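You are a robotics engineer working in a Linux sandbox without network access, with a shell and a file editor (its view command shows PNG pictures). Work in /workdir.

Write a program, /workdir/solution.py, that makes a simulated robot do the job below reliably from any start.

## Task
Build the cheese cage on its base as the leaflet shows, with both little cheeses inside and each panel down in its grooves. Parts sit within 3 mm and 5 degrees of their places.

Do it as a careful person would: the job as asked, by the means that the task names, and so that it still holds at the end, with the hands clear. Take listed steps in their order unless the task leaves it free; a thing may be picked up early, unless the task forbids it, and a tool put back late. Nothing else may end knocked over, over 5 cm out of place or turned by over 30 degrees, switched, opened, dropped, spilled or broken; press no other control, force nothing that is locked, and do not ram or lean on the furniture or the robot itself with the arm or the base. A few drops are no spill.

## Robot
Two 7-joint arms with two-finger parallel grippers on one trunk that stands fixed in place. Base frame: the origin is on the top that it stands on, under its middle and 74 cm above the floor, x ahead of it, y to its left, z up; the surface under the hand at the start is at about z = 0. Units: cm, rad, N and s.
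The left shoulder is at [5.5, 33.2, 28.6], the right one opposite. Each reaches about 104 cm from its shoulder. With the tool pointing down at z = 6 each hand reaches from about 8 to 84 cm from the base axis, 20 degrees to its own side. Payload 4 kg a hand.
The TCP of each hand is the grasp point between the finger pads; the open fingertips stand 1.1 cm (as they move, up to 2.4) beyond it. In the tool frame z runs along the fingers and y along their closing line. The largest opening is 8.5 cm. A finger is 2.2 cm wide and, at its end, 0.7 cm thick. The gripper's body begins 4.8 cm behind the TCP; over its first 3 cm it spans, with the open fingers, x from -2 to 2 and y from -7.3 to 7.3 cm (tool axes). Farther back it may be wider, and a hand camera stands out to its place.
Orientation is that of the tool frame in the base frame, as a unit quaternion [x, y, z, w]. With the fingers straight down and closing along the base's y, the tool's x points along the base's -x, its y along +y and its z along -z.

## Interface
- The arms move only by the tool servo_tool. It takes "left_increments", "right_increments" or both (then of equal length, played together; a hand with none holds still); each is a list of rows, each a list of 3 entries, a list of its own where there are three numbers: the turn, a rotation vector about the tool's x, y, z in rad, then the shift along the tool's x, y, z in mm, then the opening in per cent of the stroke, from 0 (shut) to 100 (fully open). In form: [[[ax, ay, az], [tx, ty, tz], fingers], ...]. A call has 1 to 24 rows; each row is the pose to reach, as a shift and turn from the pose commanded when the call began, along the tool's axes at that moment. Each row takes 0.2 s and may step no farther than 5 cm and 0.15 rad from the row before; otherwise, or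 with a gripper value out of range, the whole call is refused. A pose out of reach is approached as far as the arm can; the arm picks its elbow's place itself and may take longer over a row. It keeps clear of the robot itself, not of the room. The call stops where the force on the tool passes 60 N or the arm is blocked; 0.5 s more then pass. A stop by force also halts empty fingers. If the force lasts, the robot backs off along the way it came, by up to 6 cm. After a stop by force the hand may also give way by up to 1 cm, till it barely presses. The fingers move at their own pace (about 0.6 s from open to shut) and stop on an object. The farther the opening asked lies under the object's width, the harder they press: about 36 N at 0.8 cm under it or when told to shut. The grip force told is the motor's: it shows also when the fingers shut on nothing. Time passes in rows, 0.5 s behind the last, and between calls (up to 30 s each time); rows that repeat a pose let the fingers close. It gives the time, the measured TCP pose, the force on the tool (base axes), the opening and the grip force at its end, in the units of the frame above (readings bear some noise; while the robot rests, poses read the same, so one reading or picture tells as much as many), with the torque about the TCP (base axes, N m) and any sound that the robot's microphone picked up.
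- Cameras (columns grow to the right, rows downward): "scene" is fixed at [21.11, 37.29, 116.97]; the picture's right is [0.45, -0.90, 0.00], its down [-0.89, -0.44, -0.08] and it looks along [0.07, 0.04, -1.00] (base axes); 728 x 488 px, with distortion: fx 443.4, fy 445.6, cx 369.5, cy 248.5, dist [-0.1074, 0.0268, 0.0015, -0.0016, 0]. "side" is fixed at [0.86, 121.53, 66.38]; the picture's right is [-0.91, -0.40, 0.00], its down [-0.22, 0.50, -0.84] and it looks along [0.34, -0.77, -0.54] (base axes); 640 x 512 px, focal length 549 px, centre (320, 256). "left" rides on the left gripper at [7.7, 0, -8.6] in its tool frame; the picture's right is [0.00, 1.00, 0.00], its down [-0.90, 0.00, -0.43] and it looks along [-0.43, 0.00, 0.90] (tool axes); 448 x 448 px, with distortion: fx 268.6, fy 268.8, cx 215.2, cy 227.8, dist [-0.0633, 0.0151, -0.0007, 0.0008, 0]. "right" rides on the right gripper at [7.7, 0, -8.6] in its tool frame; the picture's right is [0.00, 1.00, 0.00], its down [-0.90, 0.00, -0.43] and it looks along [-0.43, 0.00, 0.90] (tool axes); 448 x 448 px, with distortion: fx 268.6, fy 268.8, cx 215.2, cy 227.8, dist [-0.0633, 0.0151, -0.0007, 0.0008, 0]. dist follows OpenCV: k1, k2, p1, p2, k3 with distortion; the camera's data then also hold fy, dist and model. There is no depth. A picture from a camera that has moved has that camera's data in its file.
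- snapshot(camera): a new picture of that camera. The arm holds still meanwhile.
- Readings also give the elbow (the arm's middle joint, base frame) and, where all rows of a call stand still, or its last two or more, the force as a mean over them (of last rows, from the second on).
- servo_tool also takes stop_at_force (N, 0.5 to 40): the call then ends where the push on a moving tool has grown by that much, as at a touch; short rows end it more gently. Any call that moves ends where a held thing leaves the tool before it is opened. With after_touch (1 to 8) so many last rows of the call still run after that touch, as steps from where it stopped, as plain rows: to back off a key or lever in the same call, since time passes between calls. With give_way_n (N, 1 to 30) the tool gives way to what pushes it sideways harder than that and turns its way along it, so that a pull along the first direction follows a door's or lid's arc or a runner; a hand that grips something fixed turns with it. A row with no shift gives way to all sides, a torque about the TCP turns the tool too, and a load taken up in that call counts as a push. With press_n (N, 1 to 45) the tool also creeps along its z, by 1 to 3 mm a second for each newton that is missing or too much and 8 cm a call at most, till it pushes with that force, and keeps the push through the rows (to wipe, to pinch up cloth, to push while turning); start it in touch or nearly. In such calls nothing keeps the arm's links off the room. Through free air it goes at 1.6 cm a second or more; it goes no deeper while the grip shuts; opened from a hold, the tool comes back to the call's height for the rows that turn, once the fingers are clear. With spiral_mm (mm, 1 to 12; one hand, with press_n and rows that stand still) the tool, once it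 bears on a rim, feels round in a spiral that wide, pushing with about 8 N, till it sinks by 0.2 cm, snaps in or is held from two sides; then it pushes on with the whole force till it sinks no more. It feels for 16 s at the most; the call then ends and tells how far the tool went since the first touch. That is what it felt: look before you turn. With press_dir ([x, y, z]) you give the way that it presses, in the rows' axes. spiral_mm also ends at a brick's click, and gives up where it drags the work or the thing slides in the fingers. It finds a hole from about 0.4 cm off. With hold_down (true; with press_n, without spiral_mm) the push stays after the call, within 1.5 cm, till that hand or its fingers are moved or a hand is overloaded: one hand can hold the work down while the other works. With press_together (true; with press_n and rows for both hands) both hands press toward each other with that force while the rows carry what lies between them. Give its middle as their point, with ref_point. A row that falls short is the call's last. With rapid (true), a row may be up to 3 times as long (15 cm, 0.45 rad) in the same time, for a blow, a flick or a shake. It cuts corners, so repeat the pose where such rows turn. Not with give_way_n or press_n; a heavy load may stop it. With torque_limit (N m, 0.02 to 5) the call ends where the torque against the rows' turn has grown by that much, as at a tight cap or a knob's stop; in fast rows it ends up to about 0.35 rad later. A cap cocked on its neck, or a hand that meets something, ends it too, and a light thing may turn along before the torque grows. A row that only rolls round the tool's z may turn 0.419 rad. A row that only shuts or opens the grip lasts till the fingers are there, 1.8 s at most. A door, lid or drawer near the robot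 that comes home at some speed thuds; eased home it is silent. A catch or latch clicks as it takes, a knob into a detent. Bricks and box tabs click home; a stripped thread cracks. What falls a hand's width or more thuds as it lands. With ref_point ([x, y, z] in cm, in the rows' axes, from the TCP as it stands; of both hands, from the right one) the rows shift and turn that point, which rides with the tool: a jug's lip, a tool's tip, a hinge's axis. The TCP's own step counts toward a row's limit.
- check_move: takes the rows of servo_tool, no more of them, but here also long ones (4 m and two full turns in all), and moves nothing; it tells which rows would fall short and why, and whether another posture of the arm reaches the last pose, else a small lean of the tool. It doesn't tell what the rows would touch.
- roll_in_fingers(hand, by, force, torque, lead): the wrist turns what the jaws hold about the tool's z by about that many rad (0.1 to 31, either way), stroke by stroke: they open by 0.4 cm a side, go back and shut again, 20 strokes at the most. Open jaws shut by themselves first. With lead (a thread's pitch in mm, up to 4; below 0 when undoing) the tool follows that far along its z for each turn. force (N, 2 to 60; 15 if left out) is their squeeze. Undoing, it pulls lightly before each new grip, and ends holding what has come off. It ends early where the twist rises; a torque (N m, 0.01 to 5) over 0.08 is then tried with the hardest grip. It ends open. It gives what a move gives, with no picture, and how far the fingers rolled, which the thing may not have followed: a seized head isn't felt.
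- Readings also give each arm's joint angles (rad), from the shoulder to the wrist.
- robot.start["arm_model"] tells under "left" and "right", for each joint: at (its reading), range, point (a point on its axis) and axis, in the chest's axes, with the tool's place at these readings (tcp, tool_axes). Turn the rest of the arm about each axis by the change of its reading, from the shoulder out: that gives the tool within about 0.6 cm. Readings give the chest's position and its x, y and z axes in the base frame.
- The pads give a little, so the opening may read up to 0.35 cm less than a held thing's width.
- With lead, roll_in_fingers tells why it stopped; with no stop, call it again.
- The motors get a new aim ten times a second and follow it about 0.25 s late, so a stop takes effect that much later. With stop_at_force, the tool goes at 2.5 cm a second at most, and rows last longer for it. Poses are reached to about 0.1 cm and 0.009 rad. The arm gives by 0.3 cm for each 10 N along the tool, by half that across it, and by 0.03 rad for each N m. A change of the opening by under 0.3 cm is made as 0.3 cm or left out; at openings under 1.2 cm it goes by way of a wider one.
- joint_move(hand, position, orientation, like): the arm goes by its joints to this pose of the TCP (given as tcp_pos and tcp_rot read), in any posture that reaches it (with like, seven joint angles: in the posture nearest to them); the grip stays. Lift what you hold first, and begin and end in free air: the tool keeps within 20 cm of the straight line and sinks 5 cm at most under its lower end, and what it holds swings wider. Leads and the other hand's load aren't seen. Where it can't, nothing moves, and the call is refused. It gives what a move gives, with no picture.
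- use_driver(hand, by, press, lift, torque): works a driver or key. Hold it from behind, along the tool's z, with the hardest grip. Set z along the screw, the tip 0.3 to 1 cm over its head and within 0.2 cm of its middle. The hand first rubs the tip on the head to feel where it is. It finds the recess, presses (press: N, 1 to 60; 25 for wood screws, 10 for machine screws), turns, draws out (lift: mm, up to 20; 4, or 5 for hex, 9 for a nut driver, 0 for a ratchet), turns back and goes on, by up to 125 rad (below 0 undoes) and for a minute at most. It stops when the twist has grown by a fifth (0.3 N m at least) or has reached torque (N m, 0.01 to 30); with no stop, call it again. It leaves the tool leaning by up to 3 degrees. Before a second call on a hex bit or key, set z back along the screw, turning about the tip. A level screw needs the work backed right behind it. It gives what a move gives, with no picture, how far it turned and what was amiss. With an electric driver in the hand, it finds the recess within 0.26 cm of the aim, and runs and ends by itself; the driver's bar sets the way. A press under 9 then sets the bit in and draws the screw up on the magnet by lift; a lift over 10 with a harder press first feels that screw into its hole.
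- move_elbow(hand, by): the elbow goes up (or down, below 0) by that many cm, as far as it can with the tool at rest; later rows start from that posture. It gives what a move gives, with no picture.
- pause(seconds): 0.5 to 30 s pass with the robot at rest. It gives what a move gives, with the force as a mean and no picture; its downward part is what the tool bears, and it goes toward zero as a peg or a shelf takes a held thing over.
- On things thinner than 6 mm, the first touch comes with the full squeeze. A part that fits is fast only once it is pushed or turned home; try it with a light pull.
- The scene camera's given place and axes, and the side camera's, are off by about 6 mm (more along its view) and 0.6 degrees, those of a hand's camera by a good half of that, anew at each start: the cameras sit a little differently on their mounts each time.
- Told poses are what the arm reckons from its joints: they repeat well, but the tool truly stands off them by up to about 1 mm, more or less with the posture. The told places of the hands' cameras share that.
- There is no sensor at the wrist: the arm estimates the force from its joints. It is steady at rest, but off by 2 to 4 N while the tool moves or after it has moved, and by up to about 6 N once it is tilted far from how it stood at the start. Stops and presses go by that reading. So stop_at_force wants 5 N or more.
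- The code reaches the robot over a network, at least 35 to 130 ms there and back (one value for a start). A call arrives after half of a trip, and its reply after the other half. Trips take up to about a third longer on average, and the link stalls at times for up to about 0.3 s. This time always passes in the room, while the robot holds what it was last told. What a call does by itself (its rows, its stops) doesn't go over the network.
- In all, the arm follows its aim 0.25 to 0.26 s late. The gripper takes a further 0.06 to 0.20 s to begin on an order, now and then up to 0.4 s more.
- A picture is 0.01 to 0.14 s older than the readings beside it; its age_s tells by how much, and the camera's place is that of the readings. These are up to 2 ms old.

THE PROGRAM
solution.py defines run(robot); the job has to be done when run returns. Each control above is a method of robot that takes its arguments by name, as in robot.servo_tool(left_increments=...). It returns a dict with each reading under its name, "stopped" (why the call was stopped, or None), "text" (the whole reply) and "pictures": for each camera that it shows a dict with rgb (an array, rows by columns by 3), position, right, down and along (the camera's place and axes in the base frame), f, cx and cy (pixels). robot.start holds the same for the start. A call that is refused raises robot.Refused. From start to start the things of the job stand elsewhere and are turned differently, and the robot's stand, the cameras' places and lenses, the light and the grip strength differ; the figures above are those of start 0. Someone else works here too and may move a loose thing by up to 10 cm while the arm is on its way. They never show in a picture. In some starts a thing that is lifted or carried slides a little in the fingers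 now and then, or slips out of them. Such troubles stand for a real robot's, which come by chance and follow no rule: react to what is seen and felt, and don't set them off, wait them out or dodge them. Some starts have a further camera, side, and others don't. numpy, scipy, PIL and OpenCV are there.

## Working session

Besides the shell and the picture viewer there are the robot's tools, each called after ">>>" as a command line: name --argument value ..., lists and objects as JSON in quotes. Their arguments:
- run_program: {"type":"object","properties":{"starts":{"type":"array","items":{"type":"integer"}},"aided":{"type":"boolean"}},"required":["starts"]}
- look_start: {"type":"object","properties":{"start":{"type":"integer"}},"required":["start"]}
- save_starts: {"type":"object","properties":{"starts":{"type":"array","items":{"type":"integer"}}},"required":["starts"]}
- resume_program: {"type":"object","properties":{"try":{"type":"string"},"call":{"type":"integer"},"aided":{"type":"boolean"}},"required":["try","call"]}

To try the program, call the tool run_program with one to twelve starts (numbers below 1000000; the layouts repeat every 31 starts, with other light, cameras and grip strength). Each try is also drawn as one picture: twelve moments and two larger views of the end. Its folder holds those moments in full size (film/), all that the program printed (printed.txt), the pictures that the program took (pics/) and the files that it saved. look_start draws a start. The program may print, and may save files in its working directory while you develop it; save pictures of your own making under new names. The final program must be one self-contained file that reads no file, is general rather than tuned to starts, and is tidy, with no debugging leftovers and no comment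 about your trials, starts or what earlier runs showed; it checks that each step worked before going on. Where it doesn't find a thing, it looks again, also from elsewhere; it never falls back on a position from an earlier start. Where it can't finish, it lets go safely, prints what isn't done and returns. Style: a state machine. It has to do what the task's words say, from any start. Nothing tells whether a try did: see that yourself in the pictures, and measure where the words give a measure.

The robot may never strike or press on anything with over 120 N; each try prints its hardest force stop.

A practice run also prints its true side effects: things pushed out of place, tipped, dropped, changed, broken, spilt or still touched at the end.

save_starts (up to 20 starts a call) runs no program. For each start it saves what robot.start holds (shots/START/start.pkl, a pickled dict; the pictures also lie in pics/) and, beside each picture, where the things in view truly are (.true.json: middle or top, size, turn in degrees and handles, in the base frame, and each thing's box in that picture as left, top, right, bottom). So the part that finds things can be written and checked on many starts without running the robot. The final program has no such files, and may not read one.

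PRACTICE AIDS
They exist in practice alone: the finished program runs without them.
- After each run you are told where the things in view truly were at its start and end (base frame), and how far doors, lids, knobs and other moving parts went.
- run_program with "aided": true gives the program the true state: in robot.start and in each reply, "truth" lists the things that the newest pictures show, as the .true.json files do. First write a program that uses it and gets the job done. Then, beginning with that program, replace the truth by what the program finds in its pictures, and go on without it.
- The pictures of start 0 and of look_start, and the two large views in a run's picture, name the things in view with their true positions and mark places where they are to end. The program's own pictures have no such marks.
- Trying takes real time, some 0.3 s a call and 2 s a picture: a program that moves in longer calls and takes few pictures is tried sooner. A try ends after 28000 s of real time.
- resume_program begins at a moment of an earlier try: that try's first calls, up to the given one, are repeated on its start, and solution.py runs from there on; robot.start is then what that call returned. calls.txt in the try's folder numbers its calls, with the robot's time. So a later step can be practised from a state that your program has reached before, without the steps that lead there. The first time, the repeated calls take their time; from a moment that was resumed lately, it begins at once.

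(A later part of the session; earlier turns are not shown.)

View /workdir/w/a.png

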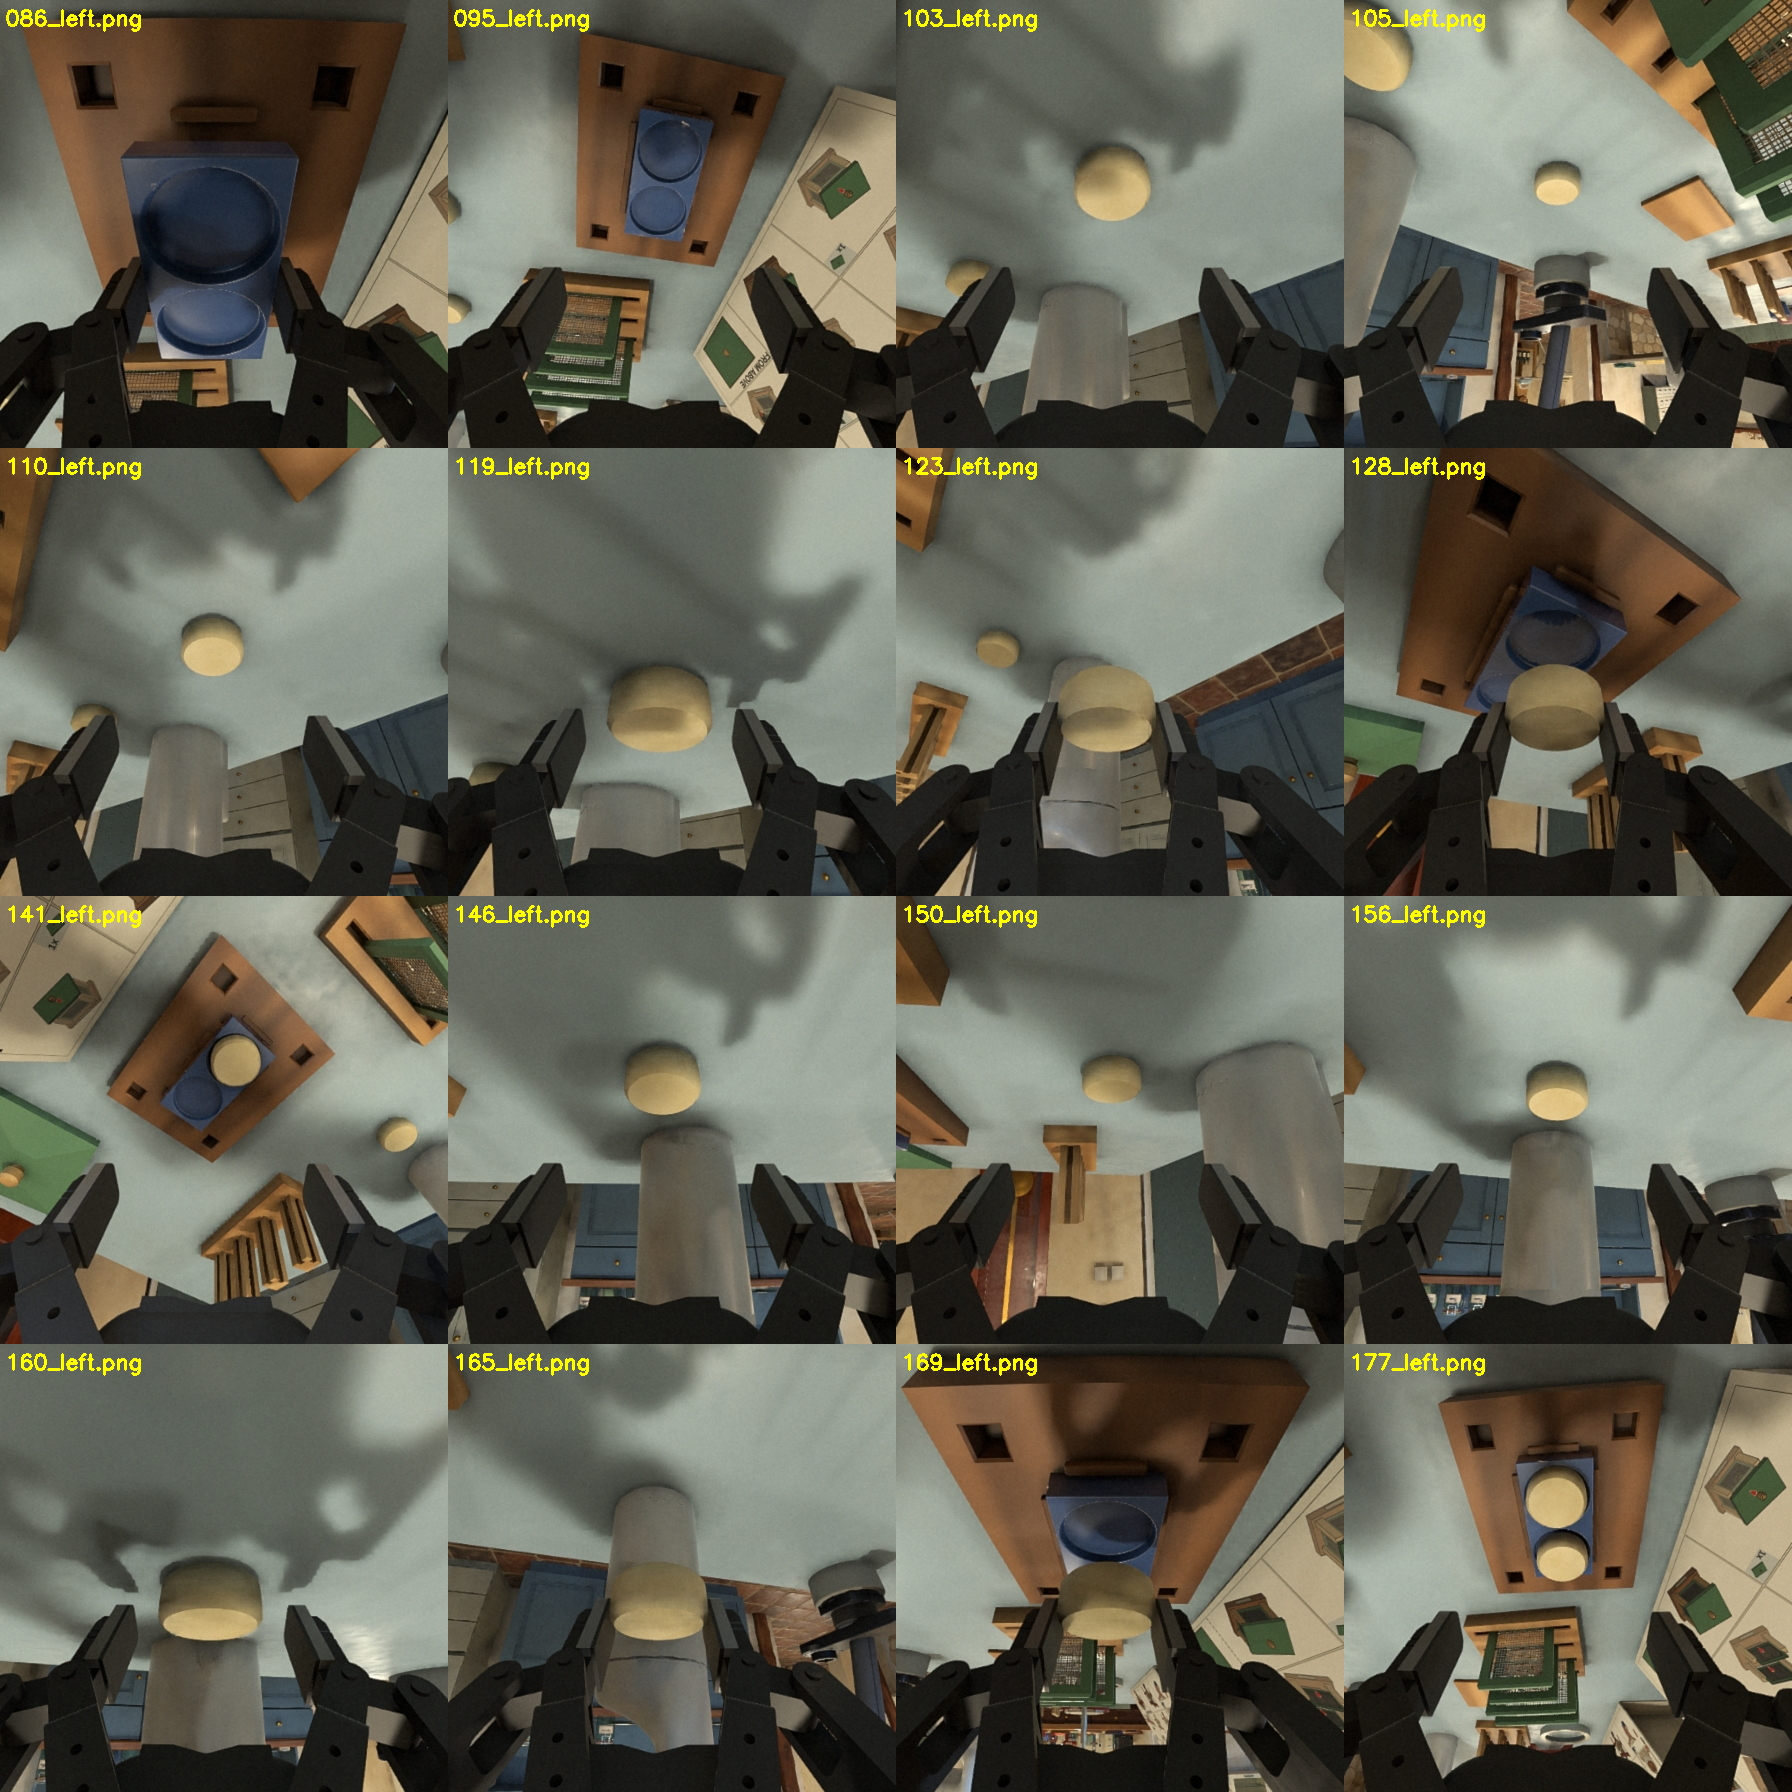

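```bash
cd /workdir/w; ls -la /workdir/runs/*/out.pkl | awk '{print $5,$9}' | tail -60 | tr '\n' ';'; df -h /workdir | tail -1; nproc; cat src/40_vision.py
```

```text
34983810 /workdir/runs/017_start149/out.pkl;56850279 /workdir/runs/017_start150/out.pkl;81999806 /workdir/runs/025_start133/out.pkl;88722054 /workdir/runs/025_start135/out.pkl;84426639 /workdir/runs/025_start137/out.pkl;109712835 /workdir/runs/025_start141/out.pkl;106014599 /workdir/runs/025_start142/out.pkl;81875053 /workdir/runs/025_start143/out.pkl;102790279 /workdir/runs/025_start145/out.pkl;80275810 /workdir/runs/025_start146/out.pkl;104136402 /workdir/runs/025_start148/out.pkl;82607068 /workdir/runs/025_start149/out.pkl;238438851 /workdir/runs/026_start151/out.pkl;238412115 /workdir/runs/026_start152/out.pkl;237760876 /workdir/runs/026_start153/out.pkl;81120214 /workdir/runs/026_start154/out.pkl;246621600 /workdir/runs/026_start155/out.pkl;207373455 /workdir/runs/026_start156/out.pkl;145246084 /workdir/runs/026_start157/out.pkl;203019302 /workdir/runs/026_start158/out.pkl;271585377 /workdir/runs/027_start151/out.pkl;340489308 /workdir/runs/027_start152/out.pkl;235153029 /workdir/runs/027_start153/out.pkl;145807660 /workdir/runs/027_start154/out.pkl;254619044 /workdir/runs/027_start155/out.pkl;150916454 /workdir/runs/027_start157/out.pkl;117764253 /workdir/runs/027_start159/out.pkl;226989492 /workdir/runs/027_start160/out.pkl;224179358 /workdir/runs/029_start201/out.pkl;119640472 /workdir/runs/029_start202/out.pkl;263551241 /workdir/runs/030_start203/out.pkl;156510142 /workdir/runs/030_start204/out.pkl;234621367 /workdir/runs/030_start205/out.pkl;213943549 /workdir/runs/030_start206/out.pkl;244437009 /workdir/runs/030_start207/out.pkl;237866896 /workdir/runs/030_start208/out.pkl;203698417 /workdir/runs/030_start209/out.pkl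;444935203 /workdir/runs/030_start210/out.pkl;110335077 /workdir/runs/031_start204/out.pkl;192647458 /workdir/runs/032_start204/out.pkl;149232600 /workdir/runs/033_start205/out.pkl;231995373 /workdir/runs/034_start211/out.pkl;231826583 /workdir/runs/034_start212/out.pkl;257959456 /workdir/runs/034_start213/out.pkl;228800052 /workdir/runs/034_start214/out.pkl;248402464 /workdir/runs/034_start215/out.pkl;230986963 /workdir/runs/034_start216/out.pkl;226692662 /workdir/runs/034_start217/out.pkl;231813274 /workdir/runs/034_start218/out.pkl;184093855 /workdir/runs/035_start219/out.pkl;176029514 /workdir/runs/035_start220/out.pkl;206296864 /workdir/runs/035_start221/out.pkl;289364089 /workdir/runs/035_start222/out.pkl;177657016 /workdir/runs/035_start223/out.pkl;189704777 /workdir/runs/035_start224/out.pkl;177924150 /workdir/runs/035_start225/out.pkl;175350375 /workdir/runs/035_start226/out.pkl;177391006 /workdir/runs/035_start227/out.pkl;177071959 /workdir/runs/035_start228/out.pkl;19192471 /workdir/runs/037_start220/out.pkl;/dev/vda        252G   18G   64G  22% /
2

# ----------------------------------------------------------------------------- pictures

# Colours as log(red / green) and log(blue / green), less those of the table top, with their spreads.
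COLOURS = {"table": ((0.0, 0.0), (0.07, 0.08)), "wood": ((0.38, -0.4), (0.15, 0.2)),
           "blue": ((-0.15, 0.35), (0.17, 0.19)), "green": ((-0.19, -0.3), (0.15, 0.16)),
           "cream": ((0.16, -0.29), (0.09, 0.1))}
FAR = 256
DIRECTIONS = 18


def direction_of(normals):
    """Which of the DIRECTIONS the edges with those normals have in a picture."""
    return np.round(np.arctan2(normals[..., 1], normals[..., 0]) * DIRECTIONS / math.pi).astype(int) % DIRECTIONS


def pick(image, pixels):
    """The image's values at the pixels, interpolated."""
    flat = pixels.reshape(-1, 2).astype(np.float32)
    padded = np.resize(flat, (-(-len(flat) // 1024), 1024, 2))
    values = cv2.remap(np.float32(image), padded, None, cv2.INTER_LINEAR, borderMode=cv2.BORDER_REPLICATE)
    return values.reshape((-1,) + image.shape[2:])[:len(flat)].reshape(pixels.shape[:-1] + image.shape[2:])


def told_pose(picture):
    pose = shift(picture["position"])
    pose[:3, :3] = Rotation.from_matrix(np.c_[picture["right"], picture["down"], picture["along"]]).as_matrix()
    return pose


class Sight:
    """A camera on its mount, whose carrier (the tool, or the base frame) has some pose."""

    def __init__(self, lens, carried, mount, blockers=()):
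        self.lens, self.carried, self.mount, self.blockers = lens, carried, mount, list(blockers)
        self.size = np.array(lens["rgb"].shape[1::-1])

    @property
    def pose(self):
        return self.carried @ self.mount.local

    @property
    def eye(self):
        return self.pose[:3, 3]

    def project(self, points):
        seen = move(inverse(self.pose), points)
        depth = np.maximum(seen[..., 2], 0.1)
        x, y = np.clip(seen[..., 0] / depth, -2, 2), np.clip(seen[..., 1] / depth, -2, 2)
        k1, k2, p1, p2, k3 = self.lens.get("dist", np.zeros(5))
        rr = x * x + y * y
        swell = 1 + rr * (k1 + rr * (k2 + rr * k3))
        u = x * swell + 2 * p1 * x * y + p2 * (rr + 2 * x * x)
        v = y * swell + 2 * p2 * x * y + p1 * (rr + 2 * y * y)
        return np.stack([self.lens["f"] * u + self.lens["cx"] - 0.5,
                         self.lens.get("fy", self.lens["f"]) * v + self.lens["cy"] - 0.5], -1)

    def shows(self, points, others=(), border=3):
        """Which of the points lie in the picture, hidden by neither the hand nor the others."""
        pixels = self.project(points)
        shown = ((pixels > border) & (pixels < self.size - 1 - border)).all(-1)
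        for thing, grow in [(thing, 0.15) for thing in self.blockers] + [(thing, -0.02) for thing in others]:
            shown[shown] = thing.hit(self.eye, points[shown], grow) > 0.9995
        return shown


class View(Sight):
    """A picture, and the camera that took it. Its maps are kept in half precision, to save memory."""

    def __init__(self, picture, carried, mount, blockers=()):
        super().__init__(picture, carried, mount, blockers)
        image = cv2.GaussianBlur(np.float32(picture["rgb"]), (0, 0), 0.5)
        soft = cv2.GaussianBlur(image, (0, 0), 0.8) + 4
        self.image, self.hue = np.float16(image), np.float16(np.log(soft[..., [0, 2]] / soft[..., [1]]))
        self.lit = soft.mean(-1) > 70
        self.clipped = np.float16(np.clip((image[..., 0] - 244) / 10, 0, 1))
        self.likeness = {}

    def like(self, colour):
        """How much each pixel has the colour, from 0 to 1."""
        if colour not in self.likeness:
            middle, spread = COLOURS[colour]
            expected = (self.mount.table_hue + middle) * (1 - self.clipped[..., None] * (0.85, 0.3))
            off = (((self.hue - expected) / spread) ** 2).sum(-1)
            self.likeness[colour] = np.float16(1 / (1 + off ** 2))
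        return self.likeness[colour]

    def depths(self, things, grow=0.0):
        """For each pixel, how far off the nearest of the things would show; FAR where none does."""
        u, v = np.meshgrid(*(np.arange(0, size, 3) + 1.5 for size in self.size))
        focal = self.lens["f"], self.lens.get("fy", self.lens["f"])
        bent = np.dstack([u - self.lens["cx"], v - self.lens["cy"]]).reshape(-1, 1, 2) / focal
        rays = cv2.undistortPoints(bent, np.eye(3), np.array(self.lens.get("dist", np.zeros(5)), float))
        points = move(self.pose, FAR * unit(np.c_[rays[:, 0], np.ones(len(rays))]))
        hits = [np.min([np.ones(len(row))] + [thing.hit(self.eye, row, grow) for thing in things], axis=0)
                for row in np.array_split(points, 16)]
        depths = FAR * np.float32(np.concatenate(hits)).reshape(u.shape)
        return depths.repeat(3, 0).repeat(3, 1)[:self.size[1], :self.size[0]]

    def shades(self):
        """The picture, smoothed, on a scale where equal steps are equal ratios of light."""
        return np.log(cv2.GaussianBlur(np.float32(self.lens["rgb"]), (0, 0), 0.8) + 10)

    def edge_directions(self):
        """For each pixel on an edge, the edge's direction; -1 for the others."""
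        dx, dy = (cv2.Sobel(self.shades(), -1, *order) for order in ((1, 0), (0, 1)))
        on_edge = cv2.Canny(np.int16(1000 * dx), np.int16(1000 * dy), 150, 320, L2gradient=True) > 0
        angle = 0.5 * np.arctan2(2 * (dx * dy).sum(-1), (dx * dx - dy * dy).sum(-1))
        return np.where(on_edge & self.clear, direction_of(np.dstack([np.cos(angle), np.sin(angle)])), -1)

    def match(self, views):
        """The first of the views that was taken from the same place, or None."""
        return next((view for view in views if np.allclose(view.pose, self.pose, atol=0.04 + 0.5 * np.eye(4)[3])), None)

    def change_since(self, earlier):
        """How surely each pixel differs from what a view from the same place showed, from 0 to 1."""
        pixels = np.dstack(np.meshgrid(*map(np.arange, self.size)))
        middle = move(self.pose, 50 * Z)
        then, now = earlier.shades(), self.shades()
        then = pick(then, pixels + earlier.project(middle) - self.project(middle))
        step = np.maximum(now - cv2.dilate(then, None), cv2.erode(then, None) - now).max(-1)
        return np.clip(step / 0.08 - 0.3, 0, 1)

    def clear(self):
        """The pixels that the robot and its load leave free."""
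        return cv2.erode(np.uint8(self.depths(self.blockers, 0.2) == FAR), np.ones((9, 9)), borderValue=0) > 0

    def bare(self):
        """The pixels that surely show the bare table."""
        margin = 1 + 2 * int(0.012 * self.lens["f"])
        bare = (self.like("table") > 0.55) & (self.clipped < 0.5) & self.clear
        return cv2.erode(np.uint8(bare), np.ones((margin, margin))) > 0


class Mount:
    """What is learnt about one camera: its seat and the hue that the table top has in it."""

    def __init__(self, seat):
        self.local = seat
        self.table_hue = np.array([0.0, -0.07])

    def learn_hue(self, views):
        """Takes the commonest greyish hue in the views for that of the table top."""
        hues = np.vstack([np.float32(view.hue[view.lit & view.clear][::7]) for view in views])
        counts, reds, blues = np.histogram2d(*hues.T, bins=24, range=[(-0.12, 0.12), (-0.19, 0.05)])
        red, blue = np.unravel_index(cv2.GaussianBlur(counts, (0, 0), 1.5).argmax(), counts.shape)
        self.table_hue = np.array([reds[red], blues[blue]]) + 0.005


class Trace:
    """The points of a thing's edges that a view should show, and the edges found beside them."""

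    def __init__(self, view, thing, things, spacing=4.0):
        self.view, self.thing = view, thing
        pose = thing.pose
        own, tangents = thing.shape.edges_from(move(inverse(pose), view.eye))
        points = move(pose, own)
        others = [other for other in things if other is not thing] + [thing]
        index = np.flatnonzero(view.shows(points, others))
        pixels = view.project(points[index])
        run = view.project(move(pose, own[index] + 0.2 * tangents[index])) - pixels
        along = unit(run)
        keep = np.diff(np.floor(np.cumsum(np.minimum(length(run) / spacing, 1))), prepend=0) > 0
        self.crowded = np.zeros(len(index), bool)
        for i, j in cKDTree(pixels).query_pairs(3.2) if len(index) else ():
            gap = pixels[j] - pixels[i]
            if abs(along[i] @ along[j]) > 0.9 and abs(along[i, 0] * gap[1] - along[i, 1] * gap[0]) > 0.6:
                self.crowded[[i, j]] = True
        self.points, self.along, self.crowded = own[index][keep], along[keep], self.crowded[keep]
        self.slack = np.maximum(0.07 * view.lens["f"] / length(points[index][keep] - view.eye), 1.2)
        self.across = self.along[:, ::-1] * (1, -1)
        self.targets, self.weights = pixels[keep], np.zeros(keep.sum())

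    def pixels(self):
        return self.view.project(move(self.thing.pose, self.points))

    def measure(self, reach):
        """Looks across each point, that many pixels either way, for the nearest clear edge."""
        if not len(self.points):
            return self
        pixels = self.pixels()
        offsets = np.arange(-reach - 1, reach + 1.1, 0.5)
        spots = (pixels[:, None, None] + offsets[:, None, None] * self.across[:, None, None]
                 + np.arange(-2, 2.1)[:, None] * self.along[:, None, None])
        profile = pick(self.view.image, spots).mean(2)
        slope = length(profile[:, 2:] - profile[:, :-2])
        offsets = offsets[1:-1]
        peaks = (slope[:, 1:-1] >= slope[:, :-2]) & (slope[:, 1:-1] >= slope[:, 2:])
        merit = peaks * np.sqrt(slope[:, 1:-1]) * np.exp(-(offsets[1:-1] / reach) ** 2)
        best, rows = merit.argmax(1) + 1, np.arange(len(pixels))
        before, peak, after = (slope[rows, best + k] for k in (-1, 0, 1))
        fine = 0.25 * (before - after) / np.minimum(before - 2 * peak + after, -1e-6)
        self.targets = pixels + (offsets[best] + np.clip(fine, -0.5, 0.5))[:, None] * self.across
        contrast = peak / (2.5 + 0.04 * profile.mean((1, 2)))
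        self.weights = (merit.max(1) > 0) * contrast ** 4 / (1 + contrast ** 4)
        return self

    def misses(self):
        return ((self.pixels() - self.targets) * self.across).sum(1)

    def support(self):
        """How many of the points have a clear edge right where the model has it."""
        return float((self.weights * (np.abs(self.misses()) < self.slack)).sum())


def adjust(unknowns, rounds, reaches):
    """Moves things and mounts until the traces' points lie on their targets, round by round.

    unknowns: (thing or mount, how far it may be off along and about the x, y and z of its pivot).
    """
    starts = [(item.local @ item.pivot, inverse(item.pivot)) for item, _ in unknowns]
    spreads = np.array([spread for _, spread in unknowns], float)
    free = spreads > 0
    state = np.zeros(free.sum())

    def misses(state):
        motions = np.zeros(spreads.shape)
        motions[free] = state * spreads[free]
        for (item, _), (start, back), motion in zip(unknowns, starts, motions):
            item.local = start @ screw(motion) @ back
        return np.concatenate([trace.misses() for trace in traces])

    for reach, traces in zip(reaches, rounds):
        trust = np.concatenate([trace.weights * np.where(trace.crowded, 0.15, 1) for trace in traces])
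        miss = misses(state)
        slopes = np.array([(misses(state + 0.01 * step) - miss) / 0.01 for step in np.eye(len(state))]).T
        change = np.zeros(len(state))
        for scale in np.geomspace(reach / 2, max(reach / 5, 0.45), 6):
            weighted = slopes.T * trust / (1 + ((miss + slopes @ change) / scale) ** 2) ** 1.5
            change = -np.linalg.solve(weighted @ slopes + np.eye(len(state)), weighted @ miss + state)
        state = state + change
        misses(state)
    return traces


def fit(unknowns, pairs, things, reaches=(5, 3, 2)):
    """Fits the edges of the pairs (view, thing) to those in the pictures. Returns their traces."""
    rounds = ([Trace(view, thing, things).measure(reach) for view, thing in pairs] for reach in reaches)
    return adjust(unknowns, rounds, reaches)


def agreement(traces):
    """The share of the expected edge points that were found, and their number."""
    count = sum(len(trace.points) for trace in traces)
    return sum(trace.support() for trace in traces) / max(count, 1), count


def spread_out(**reaches):
    """Poses on a grid, e.g. x=(1, 0.2) for shifts along x of up to 1 in steps of 0.2, or turn_z=(...)."""
    poses = np.eye(4)[None]
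    for name, (reach, step) in reaches.items():
        amounts = np.linspace(-reach, reach, 1 + 2 * math.ceil(reach / step))
        axis = np.eye(3)["xyz".index(name[-1])]
        steps = turn(axis, amounts) if name.startswith("turn") else shift(np.outer(amounts, axis))
        poses = (poses[:, None] @ steps).reshape(-1, 4, 4)
    return poses


def suitability(view, group, things, motions):
    """How well the picture's contrasts and colours suit the group after each motion of its first."""
    leader = group[0]
    probes, signs, colours = [], [], []
    for thing in group:
        trace = Trace(view, thing, things, spacing=7)
        points = move(thing.pose, trace.points)
        aside = np.c_[trace.across, np.zeros(len(points))] @ view.pose[:3, :3].T
        aside *= 2 * length(points - view.eye)[:, None] / view.lens["f"]
        pairs = np.stack([points + aside, points - aside], 1)
        same = [other for other in things + [thing] if other.shape.colour == thing.shape.colour]
        covered = np.any([np.isfinite(other.hit(view.eye, pairs)) for other in same], axis=0)
        probes.append(pairs)
        signs.append(covered[:, 0] * 1.0 - covered[:, 1])
        colours += [thing.shape.colour] * len(points)
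    probes, signs, colours = np.vstack(probes), np.concatenate(signs), np.array(colours)
    if len(probes) < 8:
        return np.zeros(len(motions))
    pivot = leader.pose @ leader.pivot
    probes = move(inverse(pivot), probes.reshape(-1, 3))
    scores = []
    for some in np.array_split(motions, 1 + len(motions) * len(probes) // 100000):
        moved = move(pivot @ some, probes)
        pixels = view.project(moved).reshape(len(some), -1, 2, 2)
        seen = pick(view.image, pixels)
        step = length(seen[:, :, 0] - seen[:, :, 1]) / (8 + 0.12 * seen.mean((2, 3)))
        score = (0.6 * step ** 2 / (1 + step ** 2)).sum(1)
        for colour in set(colours) & set(COLOURS):
            likeness = pick(view.like(colour), pixels[:, colours == colour])
            score += (likeness[..., 0] - likeness[..., 1]) @ signs[colours == colour]
        travel = length(moved - probes @ pivot[:3, :3].T - pivot[:3, 3]).mean(1)
        scores.append(score / len(signs) - 0.015 * travel)
    return np.concatenate(scores)


def search(view, group, things, motions):
    """Gives the first of the group, which carries the rest, the motion that suits the picture best."""
    scores, leader = suitability(view, group, things, motions), group[0]
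    if scores.any():
        leader.local = leader.local @ leader.pivot @ motions[scores.argmax()] @ inverse(leader.pivot)
```

```bash
cd /workdir/w; cat src/50_finding.py
```

```text
# ----------------------------------------------------------------------------- finding things

CELL = 0.5
FIELD = np.stack(np.meshgrid(np.arange(-25, 120, CELL), np.arange(-90, 120, CELL), indexing="ij"), -1)
ON_TABLE = (0.4, 0.4, 0, 0, 0, 0.05)
TALLEST = 28.0
# Ways in which a held part may have moved, each with the handicap that it has against staying put.
SLIPS = [(0.0, np.eye(4)[None]), (0.1, shift(0, 0, 1.3) @ spread_out(z=(1.7, 0.1), turn_y=(0.3, 0.015))),
         (0.22, shift(0, 0, 0.8) @ spread_out(x=(0.9, 0.15), z=(1.6, 0.2), turn_y=(0.45, 0.025)))]
TWIRLS = [(0.05, shift(0, 0, 0.6) @ spread_out(z=(0.9, 0.3), turn_y=(0.12, 0.04), turn_z=(0.8, 0.02)))]


def field_at(height):
    return np.dstack([FIELD, np.full(FIELD.shape[:2], height)])


def group_of(thing, things):
    """The thing with all that it carries."""
    return [thing] + [other for other in things if other.carrier is thing]


def clearance(points, things, most=5.0):
    """Each point's distance from the table and the things, as far as that is less than the most."""
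    gaps = np.minimum(points[..., 2], most)
    for thing in things:
        near = length(points - thing.middle) < thing.shape.radius + most
        if near.any():
            gaps[near] = np.minimum(gaps[near], thing.distance(points[near]))
    return gaps


def locate(view, thing, things, reach, swing):
    """Refits a thing that stands on the table, with all that it carries. Returns their agreement."""
    group = group_of(thing, things)
    step = 2.5 * length(thing.middle - view.eye) / view.lens["f"]
    turns = {} if thing.shape is CHEESE else {"turn_z": (swing, step / thing.shape.radius)}
    search(view, group, things, spread_out(x=(reach, step), y=(reach, step), **turns))
    return agreement(fit([(thing, ON_TABLE)], [(view, member) for member in group], things))


def follow_up(view, thing, things, reach, swing):
    """Like locate, but where the thing suits the picture poorly, it is also sought farther off."""
    near, pose = locate(view, thing, things, reach, swing), thing.local
    if near[0] < 0.8 and thing.shape is not CHEESE:
        search(view, group_of(thing, things), things, spread_out(x=(11, 0.4), y=(11, 0.4)))
        far = locate(view, thing, things, 0.8, 0.15)
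        log("  far", near, far)
        if far[0] > max(near[0] + 0.15, 0.6) and far[1] > 0.3 * near[1]:
            return far
    thing.local = pose
    return near


def fit_best(views, thing, things, poses, spreads, favour=0.0):
    """Fits the thing from each of the poses, and keeps the one whose edges suit the views best.

    favour: by how many edge points another pose has to beat the first. Returns the agreement.
    """
    options = []
    for thing.local in poses:
        share, count = agreement(fit([(thing, spreads)], [(view, thing) for view in views], things))
        options.append(((share - 0.55) * count + favour * (not options), (share, count), thing.local))
    log("  best", *[option[1] for option in sorted(options, key=lambda o: -o[0])[:6]])
    _, result, thing.local = max(options, key=lambda option: option[0])
    return result


def find_seat(views):
    """Corrects the seat of a hand's camera by where its views show the open jaws. Returns the agreement."""
    mount, jaws = views[0].mount, Thing("jaws", open_jaws_shape(), np.eye(4))
    blend = View({**views[0].lens, "rgb": np.mean([view.lens["rgb"] for view in views], axis=0)}, np.eye(4), mount)
    jaws.pivot = mount.local
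    search(blend, [jaws], [], spread_out(x=(0.7, 0.07), y=(0.7, 0.07), z=(1.25, 0.25)))
    share, _ = agreement(fit([(jaws, (0.4, 0.4, 0.6, 0.006, 0.006, 0.006))], [(blend, jaws)], [], (5, 3, 2, 2)))
    if share > 0.6:
        mount.local = inverse(jaws.local) @ mount.local
    return share


def lie_of_cheese(views, cheese, things):
    """Fits a cheese that may lie flat, on something or leaning on it. Returns its agreement."""
    start, sights = cheese.local, []
    for view in views:
        cheese.local = start
        locate(view, cheese, things, 2.0, 0)
        sights.append(unit(cheese.middle - view.eye))
    across = np.eye(3) - np.einsum("ki,kj->kij", sights, sights)
    pull = 0.01 * np.eye(3)
    middle = np.linalg.solve(across.sum(0) + pull, np.einsum("kij,kj->i", across, [view.eye for view in views])
                             + pull @ cheese.middle)
    cheese.pivot, options = shift(CHEESE.middle), []
    for tilt, towards in [(0, 0)] + [(0.3, angle) for angle in ALL_ROUND[::4]]:
        cheese.local = shift(middle) @ turn(Z, towards) @ turn(X, tilt) @ shift(-CHEESE.middle)
        traces = fit([(cheese, (0.3, 0.3, 0.3, 0.1, 0.1, 0))], [(view, cheese) for view in views], things, (6, 4, 3, 2))
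        options.append((agreement(traces)[0] - 0.1 * tilt_of(cheese.local), cheese.local))
    share, cheese.local = max(options, key=lambda option: option[0])
    cheese.pivot = np.eye(4)
    return share


@functools.lru_cache
def crosswise(shape, axis):
    """The shape with the edges that run along the axis, more or less, counted several times over."""
    if shape is CHEESE:
        return shape
    repeats = np.where(np.abs(shape.tangents @ axis) > 0.7, 6 if shape.colour == "green" else 2, 1)
    points, tangents = np.repeat(shape.points, repeats, 0), 0.05 * np.repeat(shape.tangents, repeats, 0)
    return Shape(shape.colour, shape.solids, zip(points - tangents, points + tangents))


def measure_held(view, part, things):
    """Refits a part in the fingers, where it may have slid down or turned about its pivot (the roof: its knob).

    It is taken to have stayed as it was, unless the picture suits another pose clearly better.
    """
    shape, start, options = part.shape, part.local, []
    play = [(part, (0.03, 0.01, 0.1, 0.002, 0.02, 0.03 if shape is ROOF else 0.002))]
    part.shape = crosswise(shape, tuple(part.pivot[:3, 1].round(2)))
    for handicap, motions in SLIPS + TWIRLS * (shape is ROOF):
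        part.local = start
        search(view, [part], things, motions)
        share, _ = agreement(fit(play, [(view, part)], things, (4, 3, 2)))
        options.append((share + suitability(view, [part], things, np.eye(4)[None])[0] - handicap, part.local))
        if share > 0.9:
            break
    log("  options", *[o[0] for o in options])
    _, part.local = max(options, key=lambda option: option[0])
    part.shape = shape


def best_views(views, thing, things, count):
    """The views that show the thing best."""
    points = move(thing.pose, thing.shape.points[::3])
    others = [other for other in things if other not in group_of(thing, things)]
    merits = [view.shows(points, others).mean() ** 2 * view.lens["f"] / length(view.eye - thing.middle)
              * unit(view.eye - thing.middle)[2] for view in views]
    return [views[k] for k in np.argsort(merits)[::-1][:count] if merits[k] > 0.4 * max(merits)]


def footprint(shape):
    return Solid(*(np.c_[shape.corners[:, :2], np.full(len(shape.corners), z)] for z in (-50, 50)))


def covered(things, margin):
    """The cells of the field that lie under the things, or that near to them."""
    cells = np.zeros(FIELD.shape[:2], np.uint8)
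    for thing in things:
        corners = (move(thing.pose, thing.shape.corners)[:, :2] - FIELD[0, 0]) / CELL
        cv2.fillConvexPoly(cells, cv2.convexHull(corners[:, ::-1].round().astype(np.int32)), 1)
    return distance_transform_edt(1 - cells) * CELL <= margin


class Chart:
    """The table from above, as the hands' views and the fixed camera's overviews show it together."""

    def __init__(self, views, overviews):
        self.near_views, self.views = views, views + overviews
        self.votes = sum(pick(view.bare, view.project(field_at(0))) for view in self.views)
        self.stood_on = 1 - np.max([pick(view.like("table") * view.clear, view.project(field_at(1)))
                                    for view in self.views], axis=0)
        self.table = self.table_top()

    def colour(self, colour, height):
        """How much the views show the colour at that height, for each cell of the field."""
        points = field_at(height)
        total, weights = 0.0, 0.01
        for view in self.views:
            pixels = view.project(points)
            weight = pick(view.clear * (1 - 0.7 * view.clipped), pixels) * unit(view.eye - points)[..., 2] ** 4
            total, weights = total + weight * pick(view.like(colour), pixels), weights + weight
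        return (total / weights).astype(np.float32)

    def table_top(self):
        """The cells within the table's outline."""
        bare = np.uint8((self.colour("table", 0) > 0.6) & (self.votes > 1.5))
        bare = cv2.morphologyEx(bare, cv2.MORPH_OPEN, np.ones((5, 5)))
        outlines = cv2.findContours(bare, cv2.RETR_EXTERNAL, cv2.CHAIN_APPROX_SIMPLE)[0]
        large = [points for points in outlines if cv2.contourArea(points) * CELL ** 2 > 150]
        if not large:
            return bare >= 0
        corners = cv2.boxPoints(cv2.minAreaRect(np.vstack(large)))
        return cv2.fillConvexPoly(0 * bare, corners.round().astype(np.int32), 1) > 0

    def candidates(self, shape, free, count=3):
        """The likeliest poses for the shape among the free cells, with their scores."""
        picture = 0.7 * self.colour(shape.colour, 1.5) + 0.3 * self.stood_on
        if shape is PANEL_HOLDER:
            picture = 0.3 * self.colour(shape.colour, 1.5) + 0.7 * self.stood_on
        picture, plan = picture * free, footprint(shape)
        steps = np.arange(-14, 14.1, CELL)
        spots = np.stack(np.meshgrid(steps, steps, [0.0], indexing="ij"), -1)[:, :, 0]
        yaws = np.arange(1 if shape is CHEESE else 36) * math.pi / 36
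        scores = []
        for yaw in yaws:
            distance = plan.distance(move(turn(Z, -yaw), spots))
            inside, ring = distance < -0.2, (distance > 0.3) & (distance < 2)
            scores.append(cv2.filter2D(picture, -1, inside / inside.sum() - ring / ring.sum()))
        scores, yaws = np.max(scores, axis=0), yaws[np.argmax(scores, axis=0)]
        if shape is PANEL_HOLDER:
            scores += np.minimum(8 * cv2.blur(self.colour("green", 7) * free, (24, 24)), 0.4) - 0.4
        for _ in range(count):
            cell = np.unravel_index(scores.argmax(), scores.shape)
            yield scores[cell], standing(*FIELD[cell], yaws[cell])
            scores[length(FIELD - FIELD[cell]) < max(4, 0.7 * shape.radius)] = -1

    def match(self, thing, pose, things):
        """How well the thing's edges suit the views near that pose; it is left where the best view has it."""
        shares, thing.local = [0.0], pose
        for view in best_views(self.near_views, thing, things, 3)[::-1]:
            thing.local = pose
            shares.append(locate(view, thing, things, 1.4, 0.08)[0])
        return sum(shares) / max(len(shares) - 1, 1)

    def find(self, group, things):
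        """Puts the first of the group where the views show it, if they do. The things are those known."""
        thing, options, last = group[0], [], group[0].local
        if thing.shape not in FINDING_ORDER[:6]:
            return False
        turns = QUARTERS if thing.shape is PANEL_HOLDER else HALVES if group[1:] else [0]
        for score, pose in self.candidates(thing.shape, self.table & ~covered(things, 0.3)):
            if score > max([0.25] + [option[1] - 0.25 for option in options]):
                options += [(score + self.match(thing, pose @ turn(Z, angle), things + group), score, thing.local)
                            for angle in turns]
        total, _, thing.local = max(options + [(1.2, 0, last)], key=lambda option: option[0])
        log("  find", thing.name, " ".join("%.2f+%.2f" % (b, a - b) for a, b, _ in options), total > 1.2 and where(thing))
        return total > 1.2

    def heights(self, cells):
        """How high something may stand on each of the cells, as far as bare table shows past it."""
        unknown = np.uint8((self.votes < 0.5) & cells)
        unknown = cv2.morphologyEx(unknown, cv2.MORPH_OPEN, np.ones((3, 3)))
        solid = cv2.morphologyEx(unknown, cv2.MORPH_CLOSE, np.ones((7, 7))) > 0
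        heights = np.zeros(solid.shape)
        for height in np.arange(2, TALLEST + 1, 2):
            heights[solid] = height
            points = field_at(height)[solid]
            solid[solid] = np.all([pick(view.bare, view.project(points)) < 0.5 for view in self.views], axis=0)
        tall = cv2.dilate(heights * (heights > 22), cv2.getStructuringElement(cv2.MORPH_ELLIPSE, (21, 21)))
        return np.maximum(heights, tall * (heights > 0))


class Clues:
    """Where the views show a fallen part's colour and edges although nothing else accounts for them.

    earlier: views from before the fall; what is unchanged since then can't be the part.
    Poses that are called centred are those of the part's middle.
    """

    def __init__(self, views, part, things, earlier=()):
        self.views, self.part, self.things = views, part, [thing for thing in things if thing is not part]
        self.random = np.random.default_rng(int(1000 * length(part.middle)))
        shape = part.shape
        some = np.linspace(0, len(shape.points) - 1, 70).astype(int)
        self.points, self.tangents = shape.points[some] - shape.middle, shape.tangents[some]
        core = np.maximum(shape.size / 2 - 0.45, 0)
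        self.probes = np.clip(self.points, -core, core)
        self.sights, body = unit(self.random.normal(size=(400, 3))), Thing("body", shape, shift(-shape.middle))
        self.exposed = np.array([body.hit(25 * sight, self.points, -0.02) > 0.9995 for sight in self.sights])
        self.depths = [view.depths(self.things) for view in views]
        self.tints = [self.tint(view, earlier) for view in views]
        self.lines = [None if earlier else self.strange_edges(view) for view in views]

    def tint(self, view, earlier):
        """How much each pixel's colour speaks for the part."""
        colour = self.part.shape.colour
        alike = view.depths([thing for thing in self.things if thing.shape.colour == colour], 0.3) < FAR
        before = view.match(earlier)
        novelty = np.where(alike, 0.35, 1) if before is None else view.change_since(before) * np.where(alike, 0.6, 1)
        return np.float32(view.clear * (view.like(colour) * novelty - 0.35))

    def strange_edges(self, view):
        """A map for each direction, of the edges in the view that are not those of the known things."""
        directions, known = view.edge_directions(), np.zeros((DIRECTIONS, *view.size[::-1]), np.uint8)
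        for thing in self.things:
            trace = Trace(view, thing, self.things, spacing=1)
            known[(direction_of(trace.across), *trace.pixels().round().astype(int).T[::-1])] = 1
        known = maximum_filter(known, (3, 7, 7), mode="wrap")
        lines = np.array([directions == k for k in range(DIRECTIONS)]) & (known == 0)
        return maximum_filter(lines, (3, 1, 1), mode="wrap").reshape(-1, view.size[0])

    def judge(self, blur):
        """A function that tells how well the part suits the views, and rests on something, in centred poses."""
        maps = []
        for view, tint, lines in zip(self.views, self.tints, self.lines):
            sigma = blur * view.lens["f"] / length(view.eye - self.part.middle)
            if lines is not None:
                lines = np.minimum(2.5 * sigma * cv2.GaussianBlur(np.float32(lines), (0, 0), sigma), 1) - 0.3
            maps.append((cv2.GaussianBlur(tint, (0, 0), sigma), lines))

        def merit(centred):
            probes, points = move(centred, self.probes), move(centred, self.points)
            gaps = clearance(probes, self.things)
            total = -3 * np.maximum(-gaps, 0).mean(-1) - 0.15 * np.maximum(gaps.min(-1) - 0.7, 0)
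            for view, depths, (tint, lines) in zip(self.views, self.depths, maps):
                sights = np.einsum("...i,...ij", unit(view.eye - centred[..., :3, 3]), centred[..., :3, :3])
                pixels = view.project(probes)
                shown = pick(depths, pixels) > length(probes - view.eye) - 0.7
                breadth = np.sqrt(np.abs(sights) @ unit(1 / self.part.shape.size))
                total += breadth * (shown * pick(tint, pixels)).mean(-1)
                if lines is not None:
                    pixels = view.project(points).clip(0, view.size - 1)
                    along = view.project(move(centred, self.points + 0.2 * self.tangents)) - pixels
                    shown &= self.exposed[(sights @ self.sights.T).argmax(-1)] & (pick(view.clear, pixels) > 0.5)
                    pixels[..., 1] += view.size[1] * direction_of(along[..., ::-1] * (1, -1))
                    total += 2 * (shown * pick(lines, pixels)).mean(-1)
            return total

        return merit

    def guesses(self, reach, count, allowed):
        """Centred poses, half of them resting ones, that touch spots with the part's colour."""
        spots = self.random.uniform((-reach, -reach, 0.3), (reach, reach, 14), (20 * count, 3))
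        spots += self.part.middle * (1, 1, 0)
        spots = spots[allowed(spots)]
        votes = sum(pick(cv2.GaussianBlur(tint, (0, 0), 2), view.project(spots))
                    * (pick(depths, view.project(spots)) > length(spots - view.eye))
                    for view, tint, depths in zip(self.views, self.tints, self.depths))
        spots = spots[np.argsort(votes)[-count // (20 if reach > 10 else 2):]]
        tilts = Rotation.from_rotvec(self.random.normal(size=(count, 3)) * self.random.choice([0, 0.4], (count, 1)))
        poses = shift(self.random.choice(spots, count)) @ turn(Z, self.random.uniform(0, 2 * math.pi, count))
        poses[:, :3, :3] = poses[:, :3, :3] @ tilts.as_matrix()
        return poses @ self.random.choice(SQUARE_TURNS, count) @ shift(-self.random.choice(self.probes, count))

    def refine(self, centred, spread, blur):
        """Varies each pose by about that much, keeping what suits better. Gives them sorted, with merits."""
        merit, size = self.judge(blur), (len(centred), 16, 6)
        levers = np.sqrt(self.part.shape.radius ** 2 - self.part.shape.size ** 2 / 4)
        for _ in range(8):
            steps = spread * self.random.normal(size=size) * self.random.random(size)
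            steps[:, 0] = 0
            varied = centred[:, None] @ shift(steps[..., :3])
            twists = Rotation.from_rotvec((steps[..., 3:] / levers).reshape(-1, 3))
            varied[..., :3, :3] = varied[..., :3, :3] @ twists.as_matrix().reshape(-1, 16, 3, 3)
            merits = merit(varied)
            centred = varied[np.arange(len(centred)), merits.argmax(1)]
        order = np.argsort(-merits.max(1))
        return centred[order], merits.max(1)[order]

    def hunt(self, reach, allowed=lambda points: points[:, 2] < TALLEST):
        """The likeliest centred poses within that reach of where the part was last known, and their merits."""
        centred, merit = self.guesses(reach, 20000, allowed), self.judge(0.7)
        merits = np.concatenate([merit(some) for some in np.array_split(centred, 10)])
        centred, _ = self.refine(centred[np.argsort(-merits)[:120]], 1.6, 0.6)
        return self.refine(centred[np.argsort(~allowed(centred[:, :3, 3]), kind="stable")[:60]], 0.9, 0.35)


def lie_of_part(views, part, things, likely):
    """Fits a part that may lie anyhow, though rather in one of the likely poses. Tells whether it was found."""
    shape, last = part.shape, part.local
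    part.pivot = shift(shape.middle)
    alike = SQUARE_TURNS[np.abs(np.abs(SQUARE_TURNS[:, :3, :3]) @ shape.size - shape.size).max(1) < 0.6]

    def option(centred, bonus):
        poses = (np.array(centred)[:, None] @ alike @ inverse(part.pivot)).reshape(-1, 4, 4)
        share, count = fit_best(views, part, things, poses, (0.3, 0.3, 0.3, 0.08, 0.08, 0.08), favour=3)
        local, part.local = part.local, last
        return (share + bonus) * (count > 30), local

    options = [option(likely @ part.pivot, 0.12)] if likely else []
    if not options or options[0][0] < 0.97:
        clues = Clues(views, part, things)
        centred, _ = clues.hunt(7)
        centred, _ = clues.refine((centred[:8, None] @ alike).reshape(-1, 4, 4), 0.6, 0.2)
        options.append(option(clues.refine(centred[:24], 0.3, 0.12)[0][:3], 0))
    log("  near hunt", *[option[0] for option in options])
    merit, part.local = max(options + [(0.66, last)], key=lambda option: option[0])
    part.pivot = inverse(part.local) @ shift(part.middle)
    return merit > 0.66


class Relief:
    """Heights over the field, as an obstacle."""

    def __init__(self, heights):
        heights, levels = np.float32(heights[::2, ::2]), range(int(TALLEST) + 12)
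        self.depths = np.empty(heights.shape + (len(levels),), np.float32)
        asides = [cv2.distanceTransform(np.uint8(heights <= z), cv2.DIST_L2, 5).clip(0, 99) for z in levels]
        for z in levels:
            outside = np.min([np.hypot(asides[below], z - below) for below in range(z + 1)], axis=0)
            inside = cv2.distanceTransform(np.uint8(heights > z), cv2.DIST_L2, 5)
            self.depths[..., z] = outside - np.minimum(inside, np.maximum(heights - z, 0))

    def gaps(self, balls):
        cells = np.moveaxis(balls[..., :3] - (*FIELD[0, 0], 0), -1, 0)
        return map_coordinates(self.depths, cells, order=1, mode="nearest") - balls[..., 3]


FINDING_ORDER = [ROOF, BLOCK, BASE, POST_HOLDER, PANEL_HOLDER, CHEESE, POST, LONG_PANEL, SHORT_PANEL]


def kit():
    """The things to be found, in groups whose first carries the rest."""
    posts, panels = Thing("post holder", POST_HOLDER), Thing("panel holder", PANEL_HOLDER)
    slots = zip((-6.6, -2.2, 2.2, 6.6), (LONG_PANEL, LONG_PANEL, SHORT_PANEL, SHORT_PANEL))
    return [[Thing("roof", ROOF)], [Thing("draining block", BLOCK)], [Thing("base", BASE)],
            [posts] + [Thing("post", POST, shift(x, 0, 2.4), posts) for x in (-9, -3, 3, 9)],
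            [panels] + [Thing("panel", shape, shift(0, y, 0.65), panels) for y, shape in slots],
            [Thing("cheese", CHEESE)], [Thing("cheese", CHEESE)]]
```

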